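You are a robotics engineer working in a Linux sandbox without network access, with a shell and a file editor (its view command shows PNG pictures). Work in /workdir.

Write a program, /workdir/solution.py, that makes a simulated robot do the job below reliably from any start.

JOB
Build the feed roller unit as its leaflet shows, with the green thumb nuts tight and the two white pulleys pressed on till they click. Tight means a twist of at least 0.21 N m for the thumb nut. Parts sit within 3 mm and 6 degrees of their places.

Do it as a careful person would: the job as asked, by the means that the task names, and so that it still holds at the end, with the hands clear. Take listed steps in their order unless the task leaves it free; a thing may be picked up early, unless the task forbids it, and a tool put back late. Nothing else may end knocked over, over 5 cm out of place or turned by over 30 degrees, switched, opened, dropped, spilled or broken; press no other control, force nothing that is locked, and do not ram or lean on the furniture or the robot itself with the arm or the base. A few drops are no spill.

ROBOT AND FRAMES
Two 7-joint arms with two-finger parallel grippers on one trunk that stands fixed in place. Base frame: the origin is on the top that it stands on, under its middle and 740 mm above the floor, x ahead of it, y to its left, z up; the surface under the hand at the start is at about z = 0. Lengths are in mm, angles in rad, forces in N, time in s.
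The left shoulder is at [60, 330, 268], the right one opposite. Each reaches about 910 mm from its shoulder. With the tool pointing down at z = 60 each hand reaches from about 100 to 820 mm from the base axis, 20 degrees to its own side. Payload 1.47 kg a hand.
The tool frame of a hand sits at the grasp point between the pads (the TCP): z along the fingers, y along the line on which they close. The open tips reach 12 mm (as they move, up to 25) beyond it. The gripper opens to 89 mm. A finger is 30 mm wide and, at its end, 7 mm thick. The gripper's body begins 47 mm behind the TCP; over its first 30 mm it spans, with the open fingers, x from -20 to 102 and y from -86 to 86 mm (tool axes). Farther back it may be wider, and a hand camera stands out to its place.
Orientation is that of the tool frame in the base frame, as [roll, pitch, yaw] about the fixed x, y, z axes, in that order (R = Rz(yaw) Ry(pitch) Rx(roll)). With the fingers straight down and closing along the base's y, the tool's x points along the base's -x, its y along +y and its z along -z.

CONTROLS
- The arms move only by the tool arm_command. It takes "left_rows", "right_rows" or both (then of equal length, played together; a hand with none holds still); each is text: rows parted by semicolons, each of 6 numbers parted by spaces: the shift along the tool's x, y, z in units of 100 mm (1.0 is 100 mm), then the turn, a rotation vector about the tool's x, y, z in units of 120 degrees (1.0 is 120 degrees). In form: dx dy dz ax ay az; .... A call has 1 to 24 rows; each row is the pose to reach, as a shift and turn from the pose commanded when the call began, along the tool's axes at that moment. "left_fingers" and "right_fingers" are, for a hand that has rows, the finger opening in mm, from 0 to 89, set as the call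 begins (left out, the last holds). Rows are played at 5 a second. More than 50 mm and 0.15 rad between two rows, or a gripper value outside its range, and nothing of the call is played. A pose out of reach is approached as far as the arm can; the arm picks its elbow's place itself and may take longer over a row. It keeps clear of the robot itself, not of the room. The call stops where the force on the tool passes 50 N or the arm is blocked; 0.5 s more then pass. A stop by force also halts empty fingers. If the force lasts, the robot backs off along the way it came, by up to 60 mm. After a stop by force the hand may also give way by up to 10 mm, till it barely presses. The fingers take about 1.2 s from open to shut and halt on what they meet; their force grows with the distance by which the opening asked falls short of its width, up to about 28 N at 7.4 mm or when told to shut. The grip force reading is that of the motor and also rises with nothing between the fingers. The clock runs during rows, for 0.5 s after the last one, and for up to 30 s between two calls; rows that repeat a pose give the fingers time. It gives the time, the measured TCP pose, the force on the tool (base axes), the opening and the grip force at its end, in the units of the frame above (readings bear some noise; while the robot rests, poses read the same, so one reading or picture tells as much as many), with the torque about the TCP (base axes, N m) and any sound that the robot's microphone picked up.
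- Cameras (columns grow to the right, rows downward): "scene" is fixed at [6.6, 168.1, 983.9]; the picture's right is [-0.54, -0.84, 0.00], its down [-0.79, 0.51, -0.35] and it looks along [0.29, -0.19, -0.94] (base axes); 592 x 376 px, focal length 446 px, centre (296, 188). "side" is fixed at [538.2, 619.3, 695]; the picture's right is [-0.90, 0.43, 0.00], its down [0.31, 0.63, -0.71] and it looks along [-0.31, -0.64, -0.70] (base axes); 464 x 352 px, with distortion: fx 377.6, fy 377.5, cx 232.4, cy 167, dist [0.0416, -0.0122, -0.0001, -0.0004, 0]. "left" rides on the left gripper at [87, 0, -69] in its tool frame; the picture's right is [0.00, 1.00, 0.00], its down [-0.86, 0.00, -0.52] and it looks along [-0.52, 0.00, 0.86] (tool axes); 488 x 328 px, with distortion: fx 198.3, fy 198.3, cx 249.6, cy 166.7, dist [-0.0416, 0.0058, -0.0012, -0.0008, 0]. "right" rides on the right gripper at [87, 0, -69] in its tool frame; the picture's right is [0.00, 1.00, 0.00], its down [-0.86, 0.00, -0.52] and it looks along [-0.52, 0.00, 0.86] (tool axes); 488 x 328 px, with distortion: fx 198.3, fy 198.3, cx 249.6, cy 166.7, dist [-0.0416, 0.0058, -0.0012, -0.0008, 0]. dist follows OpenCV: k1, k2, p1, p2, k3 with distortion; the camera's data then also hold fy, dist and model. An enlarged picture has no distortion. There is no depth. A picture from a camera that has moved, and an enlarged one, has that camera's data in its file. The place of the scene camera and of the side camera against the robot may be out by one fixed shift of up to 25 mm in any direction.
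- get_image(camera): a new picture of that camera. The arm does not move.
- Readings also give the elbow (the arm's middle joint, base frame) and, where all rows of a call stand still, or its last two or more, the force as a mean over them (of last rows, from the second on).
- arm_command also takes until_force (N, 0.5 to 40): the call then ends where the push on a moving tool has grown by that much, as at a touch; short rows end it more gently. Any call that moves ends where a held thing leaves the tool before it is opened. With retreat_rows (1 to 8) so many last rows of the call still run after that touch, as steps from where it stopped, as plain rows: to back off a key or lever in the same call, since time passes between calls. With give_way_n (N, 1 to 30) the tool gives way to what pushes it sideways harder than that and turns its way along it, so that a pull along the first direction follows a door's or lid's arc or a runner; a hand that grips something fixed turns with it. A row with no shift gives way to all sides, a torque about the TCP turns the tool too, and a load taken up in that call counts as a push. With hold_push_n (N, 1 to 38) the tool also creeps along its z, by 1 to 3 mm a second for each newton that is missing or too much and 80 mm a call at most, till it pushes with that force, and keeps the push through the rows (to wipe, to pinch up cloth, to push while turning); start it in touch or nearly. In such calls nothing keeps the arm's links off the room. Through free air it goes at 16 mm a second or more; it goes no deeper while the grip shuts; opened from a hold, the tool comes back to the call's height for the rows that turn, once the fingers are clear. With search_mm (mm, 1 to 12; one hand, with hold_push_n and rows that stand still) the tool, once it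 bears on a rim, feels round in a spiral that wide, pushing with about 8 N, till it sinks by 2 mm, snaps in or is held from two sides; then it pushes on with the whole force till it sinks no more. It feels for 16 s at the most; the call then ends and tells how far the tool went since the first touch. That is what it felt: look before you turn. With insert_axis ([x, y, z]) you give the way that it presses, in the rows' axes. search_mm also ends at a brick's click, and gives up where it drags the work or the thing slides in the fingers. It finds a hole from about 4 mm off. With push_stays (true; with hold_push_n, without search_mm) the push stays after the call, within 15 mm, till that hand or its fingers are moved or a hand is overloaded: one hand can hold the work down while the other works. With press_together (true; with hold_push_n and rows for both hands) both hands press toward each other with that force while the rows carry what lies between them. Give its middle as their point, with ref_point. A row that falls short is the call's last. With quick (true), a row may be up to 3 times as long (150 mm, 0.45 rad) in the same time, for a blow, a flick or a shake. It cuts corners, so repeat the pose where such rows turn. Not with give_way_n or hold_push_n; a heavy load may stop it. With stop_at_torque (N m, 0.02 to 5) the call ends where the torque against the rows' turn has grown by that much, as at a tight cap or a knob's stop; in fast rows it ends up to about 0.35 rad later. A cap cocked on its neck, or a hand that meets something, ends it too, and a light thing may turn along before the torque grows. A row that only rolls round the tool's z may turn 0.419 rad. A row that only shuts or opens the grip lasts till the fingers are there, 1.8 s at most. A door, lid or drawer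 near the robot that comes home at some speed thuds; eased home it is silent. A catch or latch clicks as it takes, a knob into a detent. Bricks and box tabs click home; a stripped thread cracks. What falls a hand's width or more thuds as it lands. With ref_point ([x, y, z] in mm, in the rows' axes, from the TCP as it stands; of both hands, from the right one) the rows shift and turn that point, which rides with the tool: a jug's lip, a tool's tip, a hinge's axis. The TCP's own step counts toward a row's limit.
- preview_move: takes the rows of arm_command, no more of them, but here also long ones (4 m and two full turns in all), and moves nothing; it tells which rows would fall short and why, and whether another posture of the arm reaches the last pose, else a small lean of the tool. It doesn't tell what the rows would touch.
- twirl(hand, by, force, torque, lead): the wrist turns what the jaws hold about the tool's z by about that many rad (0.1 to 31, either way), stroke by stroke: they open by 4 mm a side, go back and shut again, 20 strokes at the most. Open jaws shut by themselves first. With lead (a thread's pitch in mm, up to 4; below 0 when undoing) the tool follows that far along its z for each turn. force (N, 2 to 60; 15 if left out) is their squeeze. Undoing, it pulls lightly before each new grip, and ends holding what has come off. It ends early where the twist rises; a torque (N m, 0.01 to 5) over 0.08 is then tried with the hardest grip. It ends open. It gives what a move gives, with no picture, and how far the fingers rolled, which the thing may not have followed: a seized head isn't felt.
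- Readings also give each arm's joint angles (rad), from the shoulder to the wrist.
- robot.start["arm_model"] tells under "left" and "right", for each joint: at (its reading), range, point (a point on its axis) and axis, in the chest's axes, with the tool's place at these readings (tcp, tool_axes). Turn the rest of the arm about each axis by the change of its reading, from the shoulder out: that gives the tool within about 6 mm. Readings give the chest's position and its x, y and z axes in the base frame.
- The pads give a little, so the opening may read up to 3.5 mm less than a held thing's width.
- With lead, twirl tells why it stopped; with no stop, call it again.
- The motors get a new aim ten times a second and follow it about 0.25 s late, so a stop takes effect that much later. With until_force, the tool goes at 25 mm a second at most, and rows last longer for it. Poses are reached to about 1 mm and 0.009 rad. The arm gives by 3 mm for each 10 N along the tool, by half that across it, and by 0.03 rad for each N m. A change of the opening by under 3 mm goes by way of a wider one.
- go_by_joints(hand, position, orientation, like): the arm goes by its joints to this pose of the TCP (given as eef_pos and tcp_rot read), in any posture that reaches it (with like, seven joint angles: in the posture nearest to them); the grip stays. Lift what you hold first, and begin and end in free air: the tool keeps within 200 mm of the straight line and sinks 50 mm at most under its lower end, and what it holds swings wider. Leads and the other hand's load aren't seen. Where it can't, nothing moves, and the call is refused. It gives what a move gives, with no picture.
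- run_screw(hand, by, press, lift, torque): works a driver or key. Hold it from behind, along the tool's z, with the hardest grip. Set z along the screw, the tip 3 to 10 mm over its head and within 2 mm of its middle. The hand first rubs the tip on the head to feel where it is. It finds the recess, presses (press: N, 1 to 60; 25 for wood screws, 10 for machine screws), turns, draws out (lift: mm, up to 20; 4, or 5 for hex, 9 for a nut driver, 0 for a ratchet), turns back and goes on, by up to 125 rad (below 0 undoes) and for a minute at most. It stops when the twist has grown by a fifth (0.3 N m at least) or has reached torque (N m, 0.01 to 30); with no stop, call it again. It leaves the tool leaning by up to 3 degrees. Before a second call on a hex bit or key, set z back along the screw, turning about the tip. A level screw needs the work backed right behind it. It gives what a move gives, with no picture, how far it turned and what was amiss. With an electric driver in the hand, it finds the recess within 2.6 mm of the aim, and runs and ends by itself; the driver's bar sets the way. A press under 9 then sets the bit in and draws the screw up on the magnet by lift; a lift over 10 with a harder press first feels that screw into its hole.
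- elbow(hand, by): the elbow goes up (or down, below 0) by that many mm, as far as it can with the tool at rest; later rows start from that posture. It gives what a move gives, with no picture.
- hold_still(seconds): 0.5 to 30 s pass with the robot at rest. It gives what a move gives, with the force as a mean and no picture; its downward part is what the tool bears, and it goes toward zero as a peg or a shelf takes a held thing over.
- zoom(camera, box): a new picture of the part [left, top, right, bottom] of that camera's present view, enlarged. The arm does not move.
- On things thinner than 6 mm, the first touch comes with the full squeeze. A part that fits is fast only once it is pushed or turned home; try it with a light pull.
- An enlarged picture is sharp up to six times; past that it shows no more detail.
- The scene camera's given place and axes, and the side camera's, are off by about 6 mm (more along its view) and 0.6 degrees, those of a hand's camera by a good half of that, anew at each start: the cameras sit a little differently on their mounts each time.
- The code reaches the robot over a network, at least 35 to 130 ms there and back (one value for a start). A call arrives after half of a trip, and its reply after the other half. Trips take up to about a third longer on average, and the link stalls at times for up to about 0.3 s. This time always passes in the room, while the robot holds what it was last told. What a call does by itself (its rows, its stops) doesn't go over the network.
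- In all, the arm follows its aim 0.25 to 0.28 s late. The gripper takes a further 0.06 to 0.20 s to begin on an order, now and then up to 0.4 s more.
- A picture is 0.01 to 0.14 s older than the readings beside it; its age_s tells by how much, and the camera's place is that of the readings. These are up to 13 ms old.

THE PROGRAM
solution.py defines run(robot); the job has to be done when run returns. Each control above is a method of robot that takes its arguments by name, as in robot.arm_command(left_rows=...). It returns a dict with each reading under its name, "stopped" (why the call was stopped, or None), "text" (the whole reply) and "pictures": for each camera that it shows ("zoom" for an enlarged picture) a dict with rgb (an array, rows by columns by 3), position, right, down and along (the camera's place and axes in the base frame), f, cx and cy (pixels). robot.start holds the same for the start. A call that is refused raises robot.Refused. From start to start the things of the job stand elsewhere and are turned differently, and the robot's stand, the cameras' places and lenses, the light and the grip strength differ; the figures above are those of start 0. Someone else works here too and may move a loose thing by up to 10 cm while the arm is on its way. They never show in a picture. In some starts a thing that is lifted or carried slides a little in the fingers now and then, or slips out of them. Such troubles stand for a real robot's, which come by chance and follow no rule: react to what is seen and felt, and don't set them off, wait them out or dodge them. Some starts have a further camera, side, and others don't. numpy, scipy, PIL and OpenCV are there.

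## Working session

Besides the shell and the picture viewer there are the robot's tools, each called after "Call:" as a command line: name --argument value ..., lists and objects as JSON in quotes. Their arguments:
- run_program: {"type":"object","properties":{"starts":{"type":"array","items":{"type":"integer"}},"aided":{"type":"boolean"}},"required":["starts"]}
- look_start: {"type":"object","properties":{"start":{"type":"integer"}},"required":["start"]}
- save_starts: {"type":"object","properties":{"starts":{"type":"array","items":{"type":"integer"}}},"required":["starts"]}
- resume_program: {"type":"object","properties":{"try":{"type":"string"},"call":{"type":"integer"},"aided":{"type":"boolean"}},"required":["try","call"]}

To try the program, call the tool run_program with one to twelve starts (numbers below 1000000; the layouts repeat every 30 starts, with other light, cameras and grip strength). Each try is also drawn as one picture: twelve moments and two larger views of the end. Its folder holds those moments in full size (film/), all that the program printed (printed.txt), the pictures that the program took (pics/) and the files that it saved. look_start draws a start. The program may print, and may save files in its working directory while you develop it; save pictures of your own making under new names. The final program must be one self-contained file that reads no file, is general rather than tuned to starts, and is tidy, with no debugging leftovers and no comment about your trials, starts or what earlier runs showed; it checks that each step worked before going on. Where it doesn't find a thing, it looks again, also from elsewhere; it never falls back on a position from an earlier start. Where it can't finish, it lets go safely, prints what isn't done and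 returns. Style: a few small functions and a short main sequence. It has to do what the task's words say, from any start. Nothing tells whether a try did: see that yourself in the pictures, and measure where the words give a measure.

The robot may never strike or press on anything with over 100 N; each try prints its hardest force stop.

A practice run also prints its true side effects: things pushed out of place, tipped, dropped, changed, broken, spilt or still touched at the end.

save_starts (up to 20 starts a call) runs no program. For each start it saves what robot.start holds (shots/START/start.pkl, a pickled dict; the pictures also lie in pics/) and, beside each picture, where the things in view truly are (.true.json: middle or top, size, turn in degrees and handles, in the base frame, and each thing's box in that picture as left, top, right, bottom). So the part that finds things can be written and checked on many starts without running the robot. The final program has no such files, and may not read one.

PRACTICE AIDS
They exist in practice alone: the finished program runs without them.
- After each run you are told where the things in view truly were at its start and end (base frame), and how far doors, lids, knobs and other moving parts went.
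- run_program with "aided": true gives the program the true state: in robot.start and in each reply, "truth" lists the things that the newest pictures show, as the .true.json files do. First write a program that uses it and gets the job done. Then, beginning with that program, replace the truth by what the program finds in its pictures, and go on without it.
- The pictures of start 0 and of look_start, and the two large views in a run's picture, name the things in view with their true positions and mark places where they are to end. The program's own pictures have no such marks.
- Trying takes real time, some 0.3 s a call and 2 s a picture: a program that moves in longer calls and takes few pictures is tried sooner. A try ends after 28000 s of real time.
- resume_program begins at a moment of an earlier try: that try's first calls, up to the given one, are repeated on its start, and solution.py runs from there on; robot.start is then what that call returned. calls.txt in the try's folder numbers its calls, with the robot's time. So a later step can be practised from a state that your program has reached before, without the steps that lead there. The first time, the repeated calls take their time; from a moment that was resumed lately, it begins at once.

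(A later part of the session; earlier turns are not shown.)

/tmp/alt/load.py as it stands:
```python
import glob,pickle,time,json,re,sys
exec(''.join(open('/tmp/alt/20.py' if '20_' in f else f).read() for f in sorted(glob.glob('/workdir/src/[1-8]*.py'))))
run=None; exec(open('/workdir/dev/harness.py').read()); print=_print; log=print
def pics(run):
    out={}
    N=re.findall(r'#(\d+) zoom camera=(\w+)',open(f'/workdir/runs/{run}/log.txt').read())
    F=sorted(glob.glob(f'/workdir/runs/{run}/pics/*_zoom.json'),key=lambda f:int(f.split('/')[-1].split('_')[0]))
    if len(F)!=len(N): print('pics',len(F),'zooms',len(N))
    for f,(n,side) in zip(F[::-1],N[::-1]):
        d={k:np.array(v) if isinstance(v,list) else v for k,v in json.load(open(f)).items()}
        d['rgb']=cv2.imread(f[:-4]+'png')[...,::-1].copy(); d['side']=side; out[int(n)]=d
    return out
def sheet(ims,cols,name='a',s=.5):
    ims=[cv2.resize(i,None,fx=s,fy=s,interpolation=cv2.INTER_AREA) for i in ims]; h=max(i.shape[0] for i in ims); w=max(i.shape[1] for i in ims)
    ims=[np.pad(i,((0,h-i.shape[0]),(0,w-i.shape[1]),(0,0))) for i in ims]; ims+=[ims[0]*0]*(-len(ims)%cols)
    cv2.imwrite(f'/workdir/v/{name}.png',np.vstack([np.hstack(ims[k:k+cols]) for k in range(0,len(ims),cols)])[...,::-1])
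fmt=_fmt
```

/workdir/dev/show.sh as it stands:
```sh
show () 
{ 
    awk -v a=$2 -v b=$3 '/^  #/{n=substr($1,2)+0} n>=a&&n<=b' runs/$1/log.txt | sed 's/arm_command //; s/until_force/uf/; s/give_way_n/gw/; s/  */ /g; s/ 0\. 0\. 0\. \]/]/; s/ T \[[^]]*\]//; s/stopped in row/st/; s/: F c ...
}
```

```bash
cd /workdir; . dev/show.sh; show 033_start75 712 719; grep -h "passed its limit\|blocked" runs/0[23]*/log.txt | cut -c1-200 | head -30; grep -c "" runs/033_start70/log.txt;  show 033_start70 1050 1100
```

```text
 #712 left_rows=10:[ 217.2 0. -183.14 -0. -0. -0. ] -> t1408 p [325.3, -97.3, 264.2] F [-0.9, -0.7, -0.9] w 40.0 25.1 {'left hand out of reach, approached as far as the a
 #713 left_rows=4:[94.03 -0.28 -1.99 -0. -0.04 0.08] -> t1410 p [325.1, -38.8, 337.7] F [0.8, -0.1, -1.6] w 40.0 24.7 
 #714 left_rows=4:[-59.72 0. -70.83 0. -26.94 0. ] -> t1411 p [323.8, -131.1, 337.8] F [-0.1, 0.4, -1.7] w 40.0 24.5 
 #715 go_by_joints hand=left position=[ 388.3 -100.84 337.41] orientation=[-3.14 -0.4 -2.36] -> t1417 p [388.6, -100.7, 338.0] F [-0.3, 0.5, -0.8] w 40.0 24.7 
 #716 left_rows=4:[85.68 0. 36.23 -0. 27.08 -0. ] -> t1418 p [323.4, -166.4, 337.6] F [-0.1, 0.7, -1.3] w 40.0 25.2 
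 #717 left_rows=14:[-202.09 0. 169.57] -> t1421 p [328.7, -167.3, 159.1] F [0.0, -0.7, -1.1] w 40.0 24.9 st 12: F passed its limit at 50 N (the readings are from after th
!! restage the top plate cannot be put down as planned
!! fit the top plate cannot be put down as planned
SAID the top plate cannot be put down as planned
>> put_back left
 #718 left_rows=6:[ 136.63 0.18 -114.57] -> t1423 p [328.4, -167.0, 337.9] F [0.2, 0.0, -2.9] w 40.0 24.9 
 #719 left_rows=4:[-59.81 -0.08 -71.32 0.04 -27.1 -0. ] -> t1425 p [393.5, -102.4, 337.2] F [0.9, -0.4, -1.6] w 40.0 24.5 
  #632 go_by_joints hand=left position=[ 235.13 -184.46  228.97] orientation=[-3.14  0.   -2.88] -> t1497 p [254.7, -198.4, 221.6] F [-0.2, 0.5, 0.3] T [-0.01, 0.0, -0.02] w 30.4 0.1 stopped: the arm 
  #799 arm_command left_rows=4:[-16.07  -0.01 -19.15   0.     0.     0.  ] -> t1528 p [160.0, 377.6, 44.0] F [0.4, 0.4, -0.4] T [0.01, 0.0, 0.03] w 28.7 27.8 stopped in row 2: the arm was blocked (arm
  #296 arm_command until_force=8 left_rows=7:[ -0.3  -0.1 134.   -0.    0.1  -0. ] -> t554 p [263.9, 392.7, 76.9] F [1.0, 0.5, -1.4] T [0.0, 0.02, 0.02] w 22.0 27.9 stopped in row 7: F passed its limi
  #377 arm_command right_rows=7:[ 27.48   0.   129.27   0.     0.     0.  ] -> t710 p [674.3, -498.9, 268.0] F [2.0, -1.9, 3.6] T [0.01, -0.06, -0.01] w 22.4 0.0 stopped in row 7: F passed its limit a
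  #381 arm_command right_rows=10:[ 27.5  130.   129.39   0.     0.     0.  ] -> t718 p [683.0, -504.8, 267.7] F [-0.7, 0.3, 1.9] T [0.05, 0.03, 0.05] w 17.5 0.1 stopped in row 10: F passed its limit a
  #392 arm_command right_rows=7:[  0.    0.  134.2   0.    0.    0. ] -> t738 p [649.2, -449.8, 265.4] F [-2.3, 0.2, 1.8] T [0.03, 0.07, 0.04] w 18.3 0.7 stopped in row 7: F passed its limit at 59 N (
  #395 arm_command right_rows=7:[  0.     0.   134.78   0.     0.     0.  ] -> t742 p [626.9, -445.7, 257.5] F [-2.2, 0.5, 2.2] T [0.0, -0.02, -0.01] w 18.2 0.1 stopped in row 7: F passed its limit at
  #405 arm_command right_rows=8:[  0.    0.  149.3   0.    0.    0. ] -> t883 p [675.2, -336.1, 265.1] F [-1.8, 0.6, 3.5] T [-0.01, 0.22, -0.03] w 4.9 0.3 stopped in row 8: F passed its limit at 79 N 
  #408 arm_command right_rows=7:[  0.     0.   137.29   0.     0.     0.  ] -> t887 p [655.4, -327.4, 265.2] F [-0.2, 0.6, 2.2] T [0.0, 0.03, -0.01] w 9.5 0.0 stopped in row 7: F passed its limit at 7
  #411 arm_command right_rows=7:[  0.     0.   122.51   0.     0.     0.  ] -> t893 p [677.3, -340.7, 265.3] F [-1.0, -0.9, 3.6] T [0.03, 0.07, 0.04] w 9.6 0.9 stopped in row 7: F passed its limit at 
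  #418 arm_command right_rows=7:[  0.     0.   139.14   0.     0.     0.  ] -> t905 p [676.1, -316.7, 265.4] F [-1.9, 0.3, 2.0] T [0.01, 0.04, -0.03] w 9.8 0.8 stopped in row 7: F passed its limit at 
  #421 arm_command right_rows=7:[  0.     0.   137.73   0.     0.     0.  ] -> t910 p [654.3, -325.6, 265.4] F [-0.6, 0.4, 0.7] T [-0.04, -0.07, -0.01] w 9.4 0.8 stopped in row 7: F passed its limit a
  #424 arm_command right_rows=7:[  0.     0.   122.05   0.     0.     0.  ] -> t916 p [676.9, -313.2, 265.4] F [-1.6, 0.4, 3.7] T [0.02, 0.11, -0.02] w 9.5 1.0 stopped in row 7: F passed its limit at 
  #427 arm_command right_rows=7:[  0.    0.  122.7   0.    0.    0. ] -> t920 p [654.4, -309.7, 265.3] F [-1.4, 0.0, 2.7] T [-0.01, 0.07, 0.04] w 9.8 1.1 stopped in row 7: F passed its limit at 59 N (
  #435 arm_command right_rows=3:[ -1.13  -4.09 -80.87   0.     0.     0.  ] -> t932 p [631.6, -309.2, 257.1] F [-1.6, 0.3, 2.1] T [0.05, 0.02, -0.04] w 9.3 0.1 stopped in row 3: F passed its limit at 
  #442 arm_command right_rows=7:[  0.    0.  138.3   0.    0.    0. ] -> t943 p [687.2, -304.4, 265.3] F [-1.9, -0.9, 2.6] T [-0.01, 0.05, 0.0] w 8.6 0.1 stopped in row 7: F passed its limit at 69 N (
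  #445 arm_command right_rows=8:[  0.     0.   149.06   0.     0.     0.  ] -> t948 p [686.5, -348.4, 265.1] F [-1.3, -0.2, 3.1] T [0.02, 0.13, 0.04] w 8.6 0.2 stopped in row 8: F passed its limit at 
  #448 arm_command right_rows=8:[-29.93   0.   140.81   0.     0.     0.  ] -> t954 p [678.6, -378.2, 267.7] F [-1.4, 0.6, 3.2] T [0.01, 0.12, 0.01] w 9.2 0.5 stopped in row 8: F passed its limit at 7
  #451 arm_command right_rows=7:[  0.     0.   137.22   0.     0.     0.  ] -> t958 p [666.2, -388.2, 265.1] F [-0.4, 0.6, 1.2] T [0.0, 0.01, 0.01] w 8.8 0.0 stopped in row 6: F passed its limit at 50
  #454 arm_command right_rows=7:[-28.77   0.   135.35   0.     0.     0.  ] -> t963 p [665.9, -395.2, 267.7] F [-1.3, 0.0, 3.7] T [-0.04, 0.11, -0.01] w 9.4 0.8 stopped in row 7: F passed its limit at
  #457 arm_command right_rows=8:[-62.02   0.   139.29   0.     0.     0.  ] -> t968 p [633.4, -340.3, 265.5] F [-1.2, 0.4, 1.5] T [-0.01, 0.01, -0.02] w 8.2 0.1 stopped in row 7: F passed its limit at
  #470 arm_command right_rows=8:[  0.     0.   142.76   0.     0.     0.  ] -> t1016 p [678.8, -352.5, 265.3] F [-2.4, -0.2, 3.2] T [-0.01, 0.07, -0.01] w 9.4 1.3 stopped in row 8: F passed its limit 
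  #473 arm_command right_rows=7:[  0.     0.   137.48   0.     0.     0.  ] -> t1020 p [658.1, -343.3, 265.4] F [-2.2, 1.1, 4.5] T [-0.03, 0.14, -0.01] w 9.7 1.3 stopped in row 7: F passed its limit a
  #476 arm_command right_rows=7:[  0.     0.   121.29   0.     0.     0.  ] -> t1025 p [656.5, -359.3, 265.3] F [-2.0, 0.6, 3.5] T [0.01, 0.1, -0.01] w 9.2 1.0 stopped in row 7: F passed its limit at 
  #479 arm_command right_rows=7:[  0.     0.   122.65   0.     0.     0.  ] -> t1029 p [641.6, -358.7, 257.4] F [-0.5, -1.1, 2.6] T [0.0, 0.02, 0.01] w 25.5 15.6 stopped in row 7: F passed its limit a
  #482 arm_command right_rows=6:[  0.     0.   106.29   0.     0.     0.  ] -> t1035 p [651.9, -353.7, 265.3] F [-1.6, 0.1, 4.0] T [0.02, 0.11, 0.01] w 10.8 1.1 stopped in row 6: F passed its limit at
  #493 arm_command right_rows=6:[  0.     0.   106.08   0.     0.     0.  ] -> t1053 p [653.7, -342.0, 265.5] F [-1.9, 0.5, 2.2] T [0.0, 0.07, 0.03] w 9.3 0.4 stopped in row 6: F passed its limit at 6
  #497 arm_command right_rows=10:[ -33.65 -125.57  126.67    0.      0.      0.  ] -> t1058 p [679.9, -335.7, 265.0] F [-1.3, -0.8, 2.6] T [0.01, 0.02, 0.0] w 9.5 0.1 stopped in row 9: F passed its li
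  #500 arm_command right_rows=7:[  0.     0.   121.37   0.     0.     0.  ] -> t1063 p [674.4, -328.6, 265.3] F [-2.3, -0.4, 2.4] T [-0.04, 0.1, -0.05] w 9.5 0.9 stopped in row 7: F passed its limit a
  #503 arm_command right_rows=7:[  0.     0.   122.48   0.     0.     0.  ] -> t1067 p [651.9, -324.7, 265.2] F [-1.0, -0.2, 4.2] T [0.01, 0.12, -0.01] w 9.6 0.2 stopped in row 7: F passed its limit a
1845
 #1050 left_rows=3:[ 17.51 0.1 -64.53] -> t2252 p [136.3, -91.8, 127.0] F [-0.1, -0.4, -0.4] w 37.2 0.0 
 #1051 go_by_joints hand=left position=[129.66 -97.1 200.5 ] orientation=[3.14 0. 0.26] -> t2257 p [129.4, -97.8, 201.0] F [-0.1, -0.3, -0.1] w 37.2 0.0 
 #1052 zoom camera=left box=[200 82 290 143]
 #1053 go_by_joints hand=left position=[ 152.92 -105.52 200.5 ] orientation=[3.14 0. 3.14] -> t2262 p [152.9, -105.9, 201.2] F [0.6, -0.2, 0.3] w 37.2 0.0 
 #1054 zoom camera=left box=[216 82 306 142]
 fits examine nut [140.9 -90.2 6.7] t180/36 s0.77
== examine nut [140. -90.1 8. ] t180/-1 s1.00 -> nut [140.9 -90.2 6.8] t180/28 s0.76 cpu1 #1054
== search -> None cpu1 #1054
== restage -> True cpu10 #1054
== fit -> False cpu10 #1054
>> fit thumb nut -66.00
== direct_grip nut [140.9 -90.2 6.8] t180/28 s0.76 thumb nut -66.00 [0] -> None cpu0 #1054
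>> restage nut [140.9 -90.2 6.8] t180/28 s0.76
>> clasp nut [140.9 -90.2 6.8] t180/28 s0.76 grip 5.6 left pitch 120 tool [153.5 -87.5 27.4] tilt 60 yaw -168 held [-11.4 0. 21.4]
 #1055 go_by_joints hand=left position=[268.57 -63.06 185.32] orientation=[ 3.14 -0.4 -2.93] -> t2270 p [268.7, -63.0, 185.4] F [-0.8, 0.5, -0.4] w 37.2 0.0 
 #1056 left_rows=5:[108.38 0.02 45.82 -0.01 37.05 0. ] -> t2272 p [153.5, -87.3, 186.6] F [0.2, 0.0, 0.1] w 37.2 0.1 
 #1057 left_rows=6:[-93.42 -0.01 54.] -> t2274 p [154.5, -87.7, 77.0] F [0.6, -0.7, -0.3] w 37.2 0.0 
 #1058 left_rows=1:[0. 0. 0. 0. 0. 0.] left_fingers=37.6 -> t2275 p [154.6, -87.6, 77.0] F [0.5, 0.2, 0.1] w 37.2 0.1 
 #1059 zoom camera=left box=[196 201 299 270]
 #1060 uf=6 left_rows=3:[-25.57 -0.81 15.71] -> t2277 p [154.6, -88.0, 47.3] F [0.5, 0.5, 0.3] w 37.2 0.1 
 #1061 uf=6 left_rows=4:[-17.32 -0. 10.01] -> t2278 p [153.5, -88.8, 28.1] F [-0.2, 0.9, 0.1] w 37.2 0.0 
 #1062 left_rows=1:[0. 0. 0. 0. 0. 0.] left_fingers=0.0 -> t2279 p [153.6, -88.9, 28.2] F [0.7, 0.2, 0.7] w 30.0 27.0 
 fits clasp nut [140.3 -91.1 6.8] t180/28 s0.83
== clasp -> None cpu0 #1062
 #1063 left_rows=4:[ 21.64 0. -12.51] -> t2280 p [152.4, -87.9, 53.7] F [-0.2, 0.0, 0.0] w 30.0 0.7 
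 #1064 left_rows=5:[115.07 0.02 -66.51] -> t2282 p [154.2, -90.5, 66.4] F [0.7, 0.2, 0.7] w 0.0 19.8 st 2: the held thing left the tool
!! restage the thumb nut slipped out of the fingers
!! fit the thumb nut slipped out of the fingers
SAID the thumb nut slipped out of the fingers
 #1065 left_rows=1:[0. 0. 0. 0. 0. 0.] left_fingers=9.0 -> t2283 p [152.8, -88.3, 64.2] F [0.8, 0.0, -0.4] w 7.7 0.0 
 #1066 left_rows=4:[ 25.96 -0.13 -15.03] -> t2284 p [154.6, -88.6, 94.6] F [-0.1, -0.1, 0.6] w 7.7 0.0 
>> search nut [140.9 -90.2 6.8] t180/28 s0.76
 #1067 left_rows=3:[ 76.97 -0.38 -44.56] -> t2286 p [153.5, -87.8, 183.3] F [0.3, -0.6, -0.4] w 7.7 0.0 
 #1068 left_rows=5:[ -58.91 0.29 -101.75 -0.18 -37.01 0. ] -> t2288 p [266.3, -65.4, 182.7] F [-0.3, -0.4, 1.0] w 7.7 0.1 
 #1069 go_by_joints hand=left position=[127.94 -74.59 199.91] orientation=[3.14 0. 0. ] -> t2292 p [127.7, -74.6, 200.5] F [0.5, -0.2, 0.7] w 7.7 0.1 
 #1070 zoom camera=left box=[215 81 305 142]
 #1071 go_by_joints hand=left position=[151.26 -83.3 199.91] orientation=[-3.14 0. -2.88] -> t2297 p [151.3, -83.3, 200.1] F [0.2, -0.4, -0.3] w 7.7 0.1 
 #1072 zoom camera=left box=[200 82 290 143]
 fits examine nut [ 142.1 -101.6 8.1] t180/-26 s0.68
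== examine nut [140.9 -90.2 6.8] t180/28 s0.76 -> nut [ 142.1 -101.6 8.1] t180/-26 s0.68 cpu1 #1072
== search -> None cpu1 #1072
>> fit thumb nut -66.00
== direct_grip nut [ 142.1 -101.6 8.1] t180/-26 s0.68 thumb nut -66.00 [0] -> None cpu0 #1072
>> restage nut [ 142.1 -101.6 8.1] t180/-26 s0.68
>> clasp nut [ 142.1 -101.6 8.1] t180/-26 s0.68 grip 4.8 left pitch 120 tool [154.7 -98.9 28.7] tilt 60 yaw -168 held [-11.4 0. 21.4]
 #1073 go_by_joints hand=left position=[269.72 -74.41 185.3 ] orientation=[-3.14 -0.4 -2.93] -> t2307 p [269.4, -75.1, 185.4] F [0.4, 0.3, -0.1] w 7.7 0.1 
 #1074 left_rows=5:[108.35 -0.07 45.81 0.02 37.04 0. ] -> t2308 p [154.1, -97.5, 183.6] F [0.5, -0.6, -0.3] w 7.7 0.0 
 #1075 left_rows=6:[-92.26 0.06 53.35] -> t2310 p [155.1, -99.6, 79.2] F [0.3, 0.4, 0.4] w 7.7 0.0 
 #1076 left_rows=1:[0. 0. 0. 0. 0. 0.] left_fingers=37.6 -> t2312 p [154.6, -99.5, 79.1] F [-0.5, 0.2, -0.2] w 38.1 0.0 
 #1077 zoom camera=left box=[197 203 300 272]
 #1078 uf=6 left_rows=3:[-25.9 -0.34 15.14] -> t2313 p [153.2, -98.7, 48.7] F [0.4, 0.3, -0.8] w 38.1 0.1 
 #1079 uf=6 left_rows=4:[-17.31 0. 10.01] -> t2315 p [155.2, -98.3, 28.9] F [-0.1, 0.4, 0.4] w 38.1 0.0 
 #1080 left_rows=1:[0. 0. 0. 0. 0. 0.] left_fingers=0.0 -> t2316 p [155.4, -98.4, 29.1] F [-0.2, -0.9, 0.3] w 28.9 27.0 
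 fits clasp nut [ 142. -102. 8.1] t180/-26 s0.80
== clasp -> None cpu0 #1080
 #1081 left_rows=4:[ 21.64 -0.01 -12.52] -> t2317 p [154.1, -98.7, 52.8] F [0.4, 0.5, -0.7] w 28.9 26.2 
 #1082 left_rows=5:[113.9 -0.07 -65.87] -> t2320 p [156.4, -101.1, 185.1] F [-0.6, 0.1, 0.0] w 28.9 26.2 
 #1083 left_rows=5:[ -58.89 0.04 -101.83 -0.02 -37.04 -0. ] -> t2322 p [272.6, -75.1, 186.7] F [0.1, 0.6, -1.1] w 28.9 26.8 
 #1084 go_by_joints hand=left position=[185.21 -73.62 185.3 ] orientation=[3.14 0.4 0.35] -> t2326 p [185.5, -74.3, 184.5] F [-0.3, -0.1, 0.0] w 28.9 27.0 
 #1085 left_rows=1:[-25.16 -0. 10.64 0. -7.08 -0. ] -> t2327 p [161.1, -81.8, 184.9] F [0.0, 0.4, -0.7] w 28.9 26.9 
 #1086 left_rows=7:[ 60.95 0. 105.57] -> t2329 p [159.3, -82.9, 61.8] F [-1.0, 0.5, -0.5] w 0.1 21.9 st 7: the held thing left the tool
!! restage the thumb nut slipped out of the fingers
!! fit the thumb nut slipped out of the fingers
SAID the thumb nut slipped out of the fingers
 #1087 left_rows=1:[0. 0. 0. 0. 0. 0.] left_fingers=9.1 -> t2330 p [159.3, -82.9, 61.8] F [0.1, 0.2, 0.1] w 10.0 0.2 
 #1088 left_rows=4:[-14.98 0.09 -25.99] -> t2332 p [159.9, -83.0, 92.4] F [0.0, 0.8, -0.4] w 10.0 0.1 
>> search nut [ 142.1 -101.6 8.1] t180/-26 s0.68
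 #1089 left_rows=3:[-40.97 0.26 -71.06] -> t2333 p [161.5, -84.9, 173.8] F [0.0, 0.2, -1.1] w 10.0 0.0 
 #1090 left_rows=1:[ 23.55 -0.15 -13.58 0.04 7.05 0. ] -> t2334 p [187.9, -77.7, 173.2] F [0.4, 0.4, 0.1] w 10.0 0.1 
 #1091 go_by_joints hand=left position=[ 131.77 -108.66 200.56] orientation=[3.14 0. 0.26] -> t2335 p [132.4, -109.1, 200.7] F [-0.1, -0.5, -0.8] w 10.0 0.0 
 #1092 zoom camera=left box=[200 83 290 143]
 #1093 go_by_joints hand=left position=[ 155.02 -117.05 200.56] orientation=[3.14 0. 3.14] -> t2340 p [155.3, -117.2, 200.3] F [1.3, 0.1, -0.6] w 10.0 0.1 
 #1094 zoom camera=left box=[214 82 305 143]
 #1095 go_by_joints hand=left position=[157.52 -88.7 200.56] orientation=[ 3.14 0. -1.57] -> t2343 p [157.6, -88.5, 200.0] F [-0.7, 0.6, 0.0] w 10.0 0.0 
 #1096 zoom camera=left box=[215 82 305 143]
 #1097 go_by_joints hand=left position=[165.32 7.3 194.32] orientation=[ 3.14 -0.42 -2.36] -> t2346 p [165.7, 7.2, 194.1] F [-0.3, 0.5, -0.1] w 10.0 0.0 
 #1098 left_rows=2:[-9.38 0. 21.07] -> t2347 p [166.7, 6.6, 170.6] F [0.2, 0.3, 0.3] w 10.0 0.0 
 #1099 zoom camera=left box=[155 76 249 139]
 fits examine nut [160.8 -91.7 3.5] t0/-15 s0.17
== examine nut [ 142.1 -101.6 8.1] t180/-26 s0.68 -> None cpu2 #1099
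 #1100 left_rows=6:[ 64.56 0. -145.02] -> t2350 p [165.8, 9.3, 328.9] F [0.3, 1.0, 0.2] w 10.0 0.0 
```

```bash
cd /workdir; cat dev/harness.py; cat dev/load.py; cat dev/sum.sh
```

```text
# ======================= development harness (not part of the final program)
import pickle as _pk, time as _tm, traceback as _tb
np.set_printoptions(precision=2, suppress=True, linewidth=220)
_log = None; CAP = 5200
def log(*a):
    print(*a, file=_log, flush=True)
class _Proxy:
    def __init__(s, robot):
        s._r = robot; s.start = robot.start; s.Refused = robot.Refused; s.n = 0; s.t0 = _tm.time(); s.clock = robot.start['clock']
    def __getattr__(s, name):
        f = getattr(s._r, name)
        def call(**k):
            s.n += 1
            if _tm.time() - s.t0 > CAP: raise RuntimeError('time cap')
            a = {q: (v if not q.endswith('_rows') else '%d:%s' % (v.count(';') + 1, np.array(v.split(';')[-1].split(), float) * [100, 100, 100, 120, 120, 120])) for q, v in k.items() if q != 'like'}
            a = {q: (np.array(v) if isinstance(v, list) else round(v, 2) if isinstance(v, float) else v) for q, v in a.items()}
            head = '  #%d %s %s' % (s.n, name, ' '.join('%s=%s' % kv for kv in a.items()))
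            try: r = f(**k)
            except s._r.Refused as e:
                log(head, 'REFUSED', str(e)[:200]); raise
            side = k.get('hand') or ('left' if 'left_rows' in k else 'right')
            if side + '_eef_pos' in r and name != 'preview_move':
                s.clock = r.get('clock', s.clock)
                extra = {q: v for q, v in r.items() if q not in s.start and q not in ('truth','stops so far') and 'joints allow' not in q and 'mean force' not in q}
                log(head, '->', 't%.0f' % s.clock, 'p', r[side + '_eef_pos'], 'F', r[side + '_force'], 'T', r[side + '_wrist_torque'], 'w', r[side + '_grip_width'], r[side + '_finger_force'], (r['stopped'] or '').replace('the force on the tool','F').replace(' (left hand)','').replace(' (right hand)','')[:110], extra or '')
            elif name == 'preview_move': log(head, '->', r['text'][:200].replace('\n', ' '))
            else: log(head)
            return r
        return call
def draw(view, items, name=None):
    im = np.ascontiguousarray(cv2.resize(view.rgb, None, fx=2, fy=2, interpolation=cv2.INTER_CUBIC))
    for shape, pose in items:
        for u, v in view.project(view.trace(shape, pose)[0]):
            if abs(u) < 1e4 and abs(v) < 1e4: cv2.circle(im, (int(round((2 * u + .5) * 8)), int(round((2 * v + .5) * 8))), 10, (255, 0, 255), -1, cv2.LINE_AA, 3)
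    if name: cv2.imwrite(name + '.jpg', im[..., ::-1])
    return im
def _fmt(x):
    if isinstance(x, Fit): return 'None' if x.shape is None else '%s %s t%.0f/%.0f s%.2f' % (getattr(x.shape, 'name', 'frame').split()[-1], x.pose.p.round(1), tilt_of(x.pose.axis) / DEG, bearing(x.pose.axis) / DEG, x.score)
    if isinstance(x, Grip): return 'grip %.1f %s pitch %d tool %s tilt %.0f yaw %.0f held %s' % (x.cost, x.arm.side, x.pitch, x.tool.p.round(1), tilt_of(-x.tool.axis) / DEG, bearing(x.tool.R[:, 0]) / DEG, x.held.p.round(1))
    if isinstance(x, Pose): return '%s ax%s' % (x.p.round(1), (x.axis / DEG).round(1))
    if isinstance(x, Step): return x.shape.name
    if isinstance(x, (Round, Plate)): return x.name
    if isinstance(x, Arm): return x.side
    if isinstance(x, (float, np.floating)): return '%.2f' % x
    if isinstance(x, list): return '[%s]' % ' | '.join(_fmt(y) for y in x[:30] if not isinstance(y, View))
    return str(x)[:60]
def _wrap(cls, name, pre=False):
    f = getattr(cls, name)
    def g(self, *a, **k):
        if pre: log('>>', name, *map(_fmt, a))
        t = _tm.process_time()
        try: r = f(self, *a, **k)
        except Trouble as e:
            log('!!', name, e); raise
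        log('==', name, *([] if pre else map(_fmt, a)), '->', _fmt(r), 'cpu%.0f' % (_tm.process_time() - t), '#%d' % ROBOT.n); return r
    setattr(cls, name, g)
_refine = refine; _LAST = []
def refine(views, shape, pose, *a, **k):
    f = _refine(views, shape, pose, *a, **k); _LAST.append((views, f)); del _LAST[:-400]; return f
def _snap(cls, name, pick):
    f = getattr(cls, name)
    def g(self, *a, **k):
        del _LAST[:]
        try: return f(self, *a, **k)
        finally:
            if _LAST:
                views, fit = pick(_LAST); log('   fits', name, _fmt(fit) if name != 'in_hand' else _fmt([_LAST[0][1], fit]))
                cv2.imwrite('%04d_%s.jpg' % (ROBOT.n, name), cv2.resize(np.hstack([draw(v, [(fit.shape, fit.pose)])[:, 160:816] for v in views]), None, fx=.6, fy=.6, interpolation=cv2.INTER_AREA)[..., ::-1])
    setattr(cls, name, g)
def _state(b):
    return dict(fixtures=[tuple(x) for x in b.fixtures], base=tuple(b.base), active=b.active and b.active.side, ndone=len(b.done), loose=[(f.shape.name, tuple(f.pose), f.score) for f in b.loose],
                arms=[(a.error, a.grey, a.base and tuple(a.base), tuple(a.mount), {k: a.lens[k] for k in ('f', 'cx', 'cy', 'dist')}) for a in b.arms], aims=[tuple(a.aim) for a in b.arms])
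def restore(robot, st):
    robot.start = dict(robot.start); robot.start['pictures'] = {k: dict(a[4], position=[0, 0, 0], right=X, down=Y, along=Z) for k, a in zip(('left', 'right'), st['arms'])}
    b = Bench(robot); shapes = {s.name: s for s in KIT}
    for k, (arm, a) in enumerate(zip(b.arms, st['arms'])):
        arm.error, arm.grey, arm.base, arm.mount = a[0], a[1], a[2] and Pose(*a[2]), Pose(*a[3])
        if 'aims' in st and np.linalg.norm(st['aims'][k][0] - arm.pose.p) < 7: arm.aim = Pose(*st['aims'][k])
    b.fixtures = [Block(*x) for x in st['fixtures']]; b.base = Pose(*st['base']); b.active = {a.side: a for a in b.arms}.get(st['active'])
    b.loose = [Fit(shapes[n], Pose(*p), s) for n, p, s in st['loose']]; b.done = ORDER[:st['ndone'] if 'ndone' in st else len(st['fitted'])]
    b.tiles = [View(dict(rgb=cv2.imdecode(np.frombuffer(j, np.uint8), 1), f=f, cx=c[0] + .5, cy=c[1] + .5, position=e, right=A[:, 0], down=A[:, 1], along=A[:, 2]), 500, np.zeros(6), g) for j, f, c, e, A, g in st.get('tiles', ())]
    if 'fitted' in st: b.fixtures = [x for x in b.fixtures if x.top != STUD_TOP and tuple(x.half)[:2] != (90, 40)]
    return b
BENCH = []
def _hooks():
    bi = Bench.__init__
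    Bench.__init__ = lambda self, r: (bi(self, r), BENCH.append(self))[0]
    for n in ('clasp', 'in_hand'): _snap(Fitter, n, lambda L: max(L, key=lambda x: x[1].score))
    _snap(Bench, 'inspect', lambda L: max([x for x in L if x[0] is L[-1][0]], key=lambda x: x[1].score))
    _snap(Bench, 'examine', lambda L: max([x for x in L if x[0] is L[-1][0]], key=lambda x: x[1].score))
    for n in ('examine', 'hints_in'): _wrap(Bench, n)
    for n in ('search', 'calibrate'): _wrap(Bench, n, True)
    for n in ('direct_grip', 'enter'): _wrap(Fitter, n)
    for n in ('clasp', 'restage', 'fit', 'put_back', 'redo'): _wrap(Fitter, n, True)
    f = Fitter.fit
    def g(self, *a):
        if not self.bench.done: _pk.dump([(cv2.imencode('.jpg', v.rgb, [1, 92])[1].tobytes(), v.f, v.centre, v.eye, v.axes, v.grey) for v in self.bench.tiles], open('tiles.pkl', 'wb'))
        _pk.dump(_state(self.bench), open('state%04d.pkl' % ROBOT.n, 'wb')); return f(self, *a)
    Fitter.fit = g
    tr = Bench.track
    def tk(self, arm, views):
        n = len(_LAST); r = tr(self, arm, views); log('   base', _fmt(best(x[1] for x in _LAST[-2:])), 'shift %.1f' % r); return r
    Bench.track = tk
    ins = Bench.inspect
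    def ik(self, arm, step, x, enough):
        r = ins(self, arm, step, x, enough)
        if r: log('HEIGHT', step.shape.name, r.pose.p - seat_on(arm.base, step, x).p)
        return r
    Bench.inspect = ik
    h = Fitter.in_hand
    def k(self, arm):
        old = arm.load.held; h(self, arm); new = arm.load.held
        log('   held', old.p, '->', new.p - old.p, turn_between(old.R, new.R) / DEG)
    Fitter.in_hand = k
_print = print; _SAID = Counter()
def print(*a, **k):
    if 'file' in k: return _print(*a, **k)
    t = ' '.join(map(str, a)); _SAID[t] += 1
    if _log: _print('SAID', t, file=_log)
    if _SAID[t] == 1: _print(t[:110])
_run = run
def run(robot):
    global _log, ROBOT
    _log = open('log.txt', 'w'); ROBOT = _Proxy(robot); t = _tm.time(); _hooks()
    try:
        if '_STATE' in globals():
            import base64; ROBOT.n = _CALL; experiment(ROBOT, restore(ROBOT, _pk.loads(base64.b64decode(_STATE))))
        else: _run(ROBOT)
    except Exception:
        log(_tb.format_exc()); print(_tb.format_exc().strip().split('\n')[-1][:200])
    print('done', len(BENCH[-1].done) if BENCH else 0, 'calls', ROBOT.n, 'clock', ROBOT.clock, 'real %.0f' % (_tm.time() - t), 'cpu %.0f' % _tm.process_time())
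import glob,pickle,time,json,re,sys
exec(''.join(open(f).read() for f in sorted(glob.glob('/workdir/src/[1-8]*.py'))))
run=None; exec(open('/workdir/dev/harness.py').read()); print=_print; log=print
def pics(run):
    out={}
    N=re.findall(r'#(\d+) zoom camera=(\w+)',open(f'/workdir/runs/{run}/log.txt').read())
    F=sorted(glob.glob(f'/workdir/runs/{run}/pics/*_zoom.json'),key=lambda f:int(f.split('/')[-1].split('_')[0]))
    if len(F)!=len(N): print('pics',len(F),'zooms',len(N))
    for f,(n,side) in zip(F[::-1],N[::-1]):
        d={k:np.array(v) if isinstance(v,list) else v for k,v in json.load(open(f)).items()}
        d['rgb']=cv2.imread(f[:-4]+'png')[...,::-1].copy(); d['side']=side; out[int(n)]=d
    return out
def sheet(ims,cols,name='a',s=.5):
    ims=[cv2.resize(i,None,fx=s,fy=s,interpolation=cv2.INTER_AREA) for i in ims]; h=max(i.shape[0] for i in ims); w=max(i.shape[1] for i in ims)
    ims=[np.pad(i,((0,h-i.shape[0]),(0,w-i.shape[1]),(0,0))) for i in ims]; ims+=[ims[0]*0]*(-len(ims)%cols)
    cv2.imwrite(f'/workdir/v/{name}.png',np.vstack([np.hstack(ims[k:k+cols]) for k in range(0,len(ims),cols)])[...,::-1])
fmt=_fmt
#!/bin/bash
# dev/sum.sh run_dir [all]: compact account of a try
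pat='^(>> (restage|put_back|redo)|== enter.*False|SAID|Traceback|[A-Za-z_.<>]*(Error|Stuck|Trouble))'
[ -n "$2" ] && pat='^(>> (clasp|restage|put_back|redo)|== (enter|examine)|SAID|   (held|base|fits inspect)|HEIGHT|Traceback|[A-Za-z_.<>]*(Error|Stuck|Trouble))'
awk '/^  #/{n=$1} /^>> fit/{f=1} f||/SAID/{print $0, n}' $1/log.txt | grep -E "$pat" | sed 's/ ax\[[^]]*\]//g; s/  */ /g; s/ cpu[0-9]* #[0-9]*//; s/\[ /[/g; s/ \]/]/g' | cut -c1-170
```

```bash
cd /workdir; . dev/show.sh; show 033_start75 696 712 | cut -c1-200; show 033_start75 719 727; grep -h "passed its limit\|out of reach" runs/033_start75/log.txt runs/033_start62/log.txt | cut -c1-420; ls runs/033_start75 | grep -v jpg | head -50 | tr '\n' ' '; cat runs/033_start75/printed.txt
```

```text
 #696 left_rows=1:[0. 0. 0. 0. 0. 0.] left_fingers=31.0 -> t1371 p [139.8, -90.0, 37.4] F [-0.8, 0.1, 0.5] w 31.2 0.1 
 #697 left_rows=4:[ 0.06 0.02 -30.] -> t1372 p [139.4, -90.6, 67.4] F [-0.1, -0.3, -0.1] w 31.2 0.1 
>> search bush [140. -89.1 9.2] t0/57 s1.00
 #698 left_rows=3:[ 0.14 0.04 -71.58] -> t1374 p [140.2, -90.7, 138.7] F [0.3, 0.7, -0.6] w 31.2 0.1 
 #699 go_by_joints hand=left position=[130.21 -96.51 201.05] orientation=[3.14 0. 0.26] -> t1378 p [130.7, -96.3, 201.2] F [-0.5, -0.2, 0.1] w 31.2 0.1 
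 #700 zoom camera=left box=[200 83 290 144]
 #701 go_by_joints hand=left position=[ 152.49 -104.09 201.05] orientation=[3.14 0. 3.14] -> t1383 p [152.6, -104.0, 201.0] F [0.0, 0.8, 0.9] w 31.2 0.1 
 #702 zoom camera=left box=[215 82 306 143]
 fits examine bush [140.6 -89.2 8. ] t0/-98 s0.86
== examine bush [140. -89.1 9.2] t0/57 s1.00 -> bush [140.6 -89.2 8. ] t0/-98 s0.86 cpu1 #702
== search -> None cpu1 #702
== restage -> True cpu10 #702
== fit -> False cpu12 #702
>> fit top plate 0.00
== direct_grip plate [325.3 -10.6 4.1] t0/107 s0.64 top plate 0.00 [0] -> None cpu0 #702
== direct_grip plate [325.3 -10.6 4.1] t0/107 s0.64 top plate 0.00 (-70, -60, -45, -30, -15, 0, 15, 30, 45, 60, 70) -> None cpu1 #702
>> restage plate [325.3 -10.6 4.1] t0/107 s0.64
>> clasp plate [325.3 -10.6 4.1] t0/90 s0.64 grip 15.0 left pitch -50 tool [325. -98.5 28.3] tilt 50 yaw 90 held [38.1 0. 82.9]
 #703 go_by_joints hand=left position=[ 324.6 -191.18 196.39] orientation=[-3.14 -0.4 1.57] -> t1396 p [325.2, -191.0, 196.1] F [0.2, -0.6, -0.8] w 31.0 0.1 
 #704 left_rows=4:[85.33 -0. 36.08 0. 26.94 0. ] -> t1397 p [324.9, -98.1, 197.4] F [0.2, 0.1, 0.2] w 31.6 0.0 
 #705 left_rows=6:[-90.27 0. 76.12 -0. -0. -0. ] -> t1399 p [326.0, -98.3, 78.2] F [0.7, -0.7, 0.3] w 31.6 0.1 
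 #706 left_rows=1:[ 0. 0. 0. -0. -0. -0.] left_fingers=48.01 -> t1400 p [325.6, -98.2, 78.4] F [0.7, 0.1, 0.8] w 48.0 0.1 
 #707 zoom camera=left box=[153 83 344 210]
 #708 uf=6 left_rows=3:[-22.76 0.16 19.55 -0. -0. -0. ] -> t1402 p [325.2, -98.0, 48.0] F [-0.4, 0.1, -1.0] w 48.0 0.0 
 #709 uf=6 left_rows=4:[-15.29 0. 12.89 -0. -0. -0. ] -> t1403 p [325.3, -98.7, 29.8] F [-0.1, -1.6, 3.0] w 48.0 0.6 
 #710 left_rows=1:[ 0. 0. 0. -0. -0. -0.] left_fingers=0.0 -> t1404 p [323.8, -99.2, 30.1] F [-1.9, -4.2, 3.7] w 40.0 25.0 
 fits clasp plate [325.5 -10.3 4.1] t0/90 s0.53
== clasp -> None cpu0 #710
 #711 left_rows=4:[ 19.11 0. -16.12 -0. -0. -0. ] -> t1406 p [325.1, -98.6, 53.6] F [-0.5, -0.5, -1.0] w 40.0 25.0 
 #712 left_rows=10:[ 217.2 0. -183.14 -0. -0. -0. ] -> t1408 p [325.3, -97.3, 264.2] F [-0.9, -0.7, -0.9] w 40.0 25.1 {'left hand out of reach, approached as far as the a
 #719 left_rows=4:[-59.81 -0.08 -71.32 0.04 -27.1 -0. ] -> t1425 p [393.5, -102.4, 337.2] F [0.9, -0.4, -1.6] w 40.0 24.5 
 #720 go_by_joints hand=left position=[ 324.59 -191.6 337.41] orientation=[-3.14 -0.4 1.57] REFUSED it found no way there; nothing moved
 #721 go_by_joints hand=left position=[ 324.59 -131.6 337.41] orientation=[-3.14 -0.4 1.57] -> t1431 p [324.5, -132.2, 337.2] F [0.7, -0.9, -2.3] w 40.0 24.9 
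 #722 left_rows=4:[85.33 -0. 36.08 0. 26.94 0. ] -> t1433 p [325.8, -38.0, 336.8] F [-0.8, 0.5, -2.2] w 40.0 24.8 
 #723 left_rows=14:[-247.04 0.24 129.82 -0. -0. -0. ] -> t1438 p [324.8, -99.1, 65.5] F [-0.4, 0.4, -0.9] w 40.0 25.0 
 #724 zoom camera=left box=[116 31 381 209]
 fits in_hand [plate [322.2 -12.1 38. ] t0/-80 s0.15 | plate [325.7 -10.8 19.5] t16/90 s0.35]
 held [37.23 0. 84.18] -> [0. 0. 0.] [0. 0. 0.]
 #725 uf=3 left_rows=13:[-28.29 0. 23.85 -0. -0. -0. ] -> t1446 p [325.2, -98.4, 34.7] F [-0.3, -0.3, 0.5] w 40.0 25.1 st 13
 #726 left_rows=1:[0. 0. 0. 0. 0. 0.] left_fingers=49.0 -> t1447 p [325.2, -99.4, 34.4] F [-0.6, -0.2, -0.4] w 48.3 0.1 
 #727 left_rows=4:[ 22.95 -0.03 -19.32] -> t1449 p [324.9, -99.2, 64.2] F [-0.1, 0.4, 0.4] w 48.3 0.1 
== put_back -> None cpu6 #727
>> search plate [325.3 -10.6 4.1] t0/90 s1.00
  #72 arm_command right_rows=5:[  87.61    0.   -120.59    0.      0.      0.  ] -> t103 p [352.7, 137.7, 303.8] F [-0.4, -0.3, 0.6] T [0.0, 0.02, -0.01] w 88.6 0.1  {'right hand out of reach, approached as far as the arm can': 'row 5 (row 5: the arm is stretched; short by 27.0 mm and 0.0 rad)'}
  #712 arm_command left_rows=10:[ 217.2     0.   -183.14   -0.     -0.     -0.  ] -> t1408 p [325.3, -97.3, 264.2] F [-0.9, -0.7, -0.9] T [-0.02, 0.06, -0.01] w 40.0 25.1  {'left hand out of reach, approached as far as the arm can': 'row 8 (row 8: the arm is stretched; short by 16.0 mm and 0.0 rad)'}
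  #717 arm_command left_rows=14:[-202.09    0.    169.57    0.      0.      0.  ] -> t1421 p [328.7, -167.3, 159.1] F [0.0, -0.7, -1.1] T [0.0, -0.04, 0.02] w 40.0 24.9 stopped in row 12: F passed its limit at 50 N (the readings are from after the stop); the commanded pose is no {'stopped in row 12 (left hand)': 'the force on the tool passed its limit at 50 N (the readings are from after the stop); the commanded pose
  #728 arm_command left_rows=9:[ 202.95   -0.27 -170.87    0.      0.      0.  ] -> t1451 p [324.5, -97.4, 263.9] F [-0.3, 0.1, -0.1] T [-0.04, -0.05, -0.02] w 48.3 0.1  {'left hand out of reach, approached as far as the arm can': 'row 7 (row 7: the arm is stretched; short by 8.0 mm and 0.0 rad)'}
  #667 arm_command right_rows=12:[-153.67    0.    183.13    0.      0.      0.  ] -> t1371 p [152.3, 87.8, 174.3] F [-0.1, 0.2, -1.8] T [-0.04, 0.0, 0.0] w 40.0 21.5 stopped in row 9: F passed its limit at 50 N (the readings are from after the stop); the commanded pose is now {'stopped in row 9 (right hand)': 'the force on the tool passed its limit at 50 N (the readings are from after the stop); the commanded pose i
  #702 arm_command right_rows=13:[-155.69    0.    185.54    0.      0.      0.  ] -> t1455 p [140.5, 94.6, 132.7] F [-0.2, 0.5, -1.4] T [0.0, 0.02, 0.0] w 39.9 22.6 stopped in row 12: F passed its limit at 50 N (the readings are from after the stop); the commanded pose is no {'stopped in row 12 (right hand)': 'the force on the tool passed its limit at 50 N (the readings are from after the stop); the commanded pose i
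calls.txt film.png log.txt printed.txt solution.py state0212.pkl state0237.pkl state0262.pkl state0286.pkl state0311.pkl state0336.pkl state0362.pkl state0388.pkl state0414.pkl state0439.pkl state0465.pkl state0490.pkl state0515.pkl state0541.pkl state0567.pkl state0627.pkl state0681.pkl state0702.pkl state0740.pkl state0765.pkl state0832.pkl state0858.pkl state0888.pkl state0915.pkl state0940.pkl state0966.pkl state0992.pkl state1018.pkl tiles.pkl the bronze bush is not in the fingers
the top plate is not on the unit
the top plate cannot be put down as planned
done 19 calls 1045 clock 2343.8 real 3420 cpu 672
```

```bash
cd /workdir; dev/sum.sh runs/033_start70 | tail -22; . dev/show.sh; show 033_start70 1033 1049
```

```text
>> restage roller [532.6 361. 10.2] t0/-144 s0.77 #470
>> restage roller [40.1 214.9 11.7] t0/-101 s0.84 #515
SAID injected drop [38. -24. 0.] -0.18 True #628
SAID the top plate is not on the unit #656
>> restage bush [330.8 12.9 8.3] t0/-103 s0.91 #675
>> restage plate [300.5 86.8 19.5] t0/156 s0.64 #696
SAID injected drop [28. 27. 0.] 0.37 True #728
SAID the top plate is not on the unit #756
SAID injected drop [81. -16. 0.] -0.17 True #797
SAID the top plate is not on the unit #825
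SAID the thumb nut slipped out of the fingers #889
SAID the thumb nut is not on the unit #911
SAID the thumb nut is not on the unit #955
>> restage nut [143.3 421.7 6.5] t0/-35 s0.77 #980
>> restage nut [277.9 215. 13.9] t142/-90 s0.58 #1032
>> restage nut [140.9 -90.2 6.8] t180/28 s0.76 #1054
SAID the thumb nut slipped out of the fingers #1064
>> restage nut [142.1 -101.6 8.1] t180/-26 s0.68 #1072
SAID the thumb nut slipped out of the fingers #1086
>> restage nut [216.4 -82.4 15.4] t180/169 s0.80 #1107
SAID the thumb nut slipped out of the fingers #1119
SAID done 19 calls 1257 clock 2772.4 real 4118 cpu 865 #1257
 #1033 go_by_joints hand=left position=[277. 327.49 216.59] orientation=[-3.07 -0.39 -1.81] -> t2220 p [277.1, 327.3, 216.5] F [0.9, 0.8, 0.1] w 53.2 0.1 
 #1034 left_rows=5:[ 92.14 -15.24 39.48 4.93 29.8 0. ] -> t2222 p [270.5, 226.3, 217.3] F [0.1, -0.4, 0.7] w 53.2 0.0 
 #1035 left_rows=7:[-103.86 17.18 78.98] -> t2224 p [271.9, 227.1, 84.1] F [-1.0, 0.2, 0.6] w 53.2 0.1 
 #1036 left_rows=1:[0. 0. 0. 0. 0. 0.] left_fingers=37.6 -> t2225 p [272.0, 227.1, 84.1] F [-0.2, 0.5, 0.4] w 37.2 0.1 
 #1037 zoom camera=left box=[198 194 300 263]
 #1038 uf=6 left_rows=3:[-23.9 -0.35 18.21] -> t2227 p [276.0, 226.0, 54.4] F [0.0, 0.3, -0.2] w 37.2 0.0 
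 #1039 uf=6 left_rows=4:[-15.92 0. 12.11] -> t2228 p [276.5, 226.6, 35.4] F [1.2, 0.4, -1.2] w 37.2 0.1 
 #1040 left_rows=1:[0. 0. 0. 0. 0. 0.] left_fingers=0.0 -> t2230 p [276.4, 226.7, 35.5] F [0.5, 0.3, 0.6] w 28.8 27.0 
 fits clasp nut [278.2 214.9 13.9] t142/-90 s0.78
== clasp -> None cpu0 #1040
 #1041 left_rows=4:[ 19.73 -3.26 -15.] -> t2231 p [277.6, 225.4, 60.0] F [-0.1, 0.1, -0.9] w 28.8 26.4 
 #1042 left_rows=6:[130.93 -21.65 -99.56] -> t2233 p [277.0, 224.8, 225.9] F [0.0, 0.9, -0.4] w 28.8 27.0 
 #1043 left_rows=5:[-60.03 9.93 -81.11 -4.93 -29.8 0. ] -> t2235 p [282.8, 324.1, 225.3] F [0.1, -0.4, -1.3] w 28.8 27.1 
 #1044 go_by_joints hand=left position=[135.61 -90.08 226.31] orientation=[-3.14 -0.26 -3.14] -> t2238 p [135.9, -89.6, 226.7] F [-0.3, 0.1, -0.8] w 28.8 26.6 
 #1045 left_rows=8:[-41.2 0. 153.76] -> t2241 p [136.1, -90.6, 65.9] F [0.1, 0.6, -0.2] w 28.8 26.7 
 #1046 zoom camera=left box=[166 168 328 277]
 fits in_hand [nut [143.7 -93.7 40.9] t180/157 s0.48 | nut [138.2 -89.6 41.5] t180/115 s0.78]
 held [-10.48 -0. 22.17] -> [ 2.91 0.99 -0. ] [0. 0.03 0. ]
 #1047 uf=3 left_rows=13:[-12.47 -0.99 35.74 -0. -0.03 -0. ] -> t2248 p [138.2, -91.7, 31.5] F [0.7, 0.3, 0.3] w 28.8 26.8 st 13
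 #1048 left_rows=1:[0. 0. 0. 0. 0. 0.] left_fingers=37.8 -> t2249 p [138.2, -91.7, 31.5] F [0.0, -0.8, -0.2] w 37.2 0.1 
 #1049 left_rows=4:[ 7.86 0.05 -28.95] -> t2250 p [137.7, -91.1, 60.5] F [-0.3, 0.2, 0.2] w 37.2 0.1 
>> search nut [140. -90.1 8. ] t180/-1 s1.00
```

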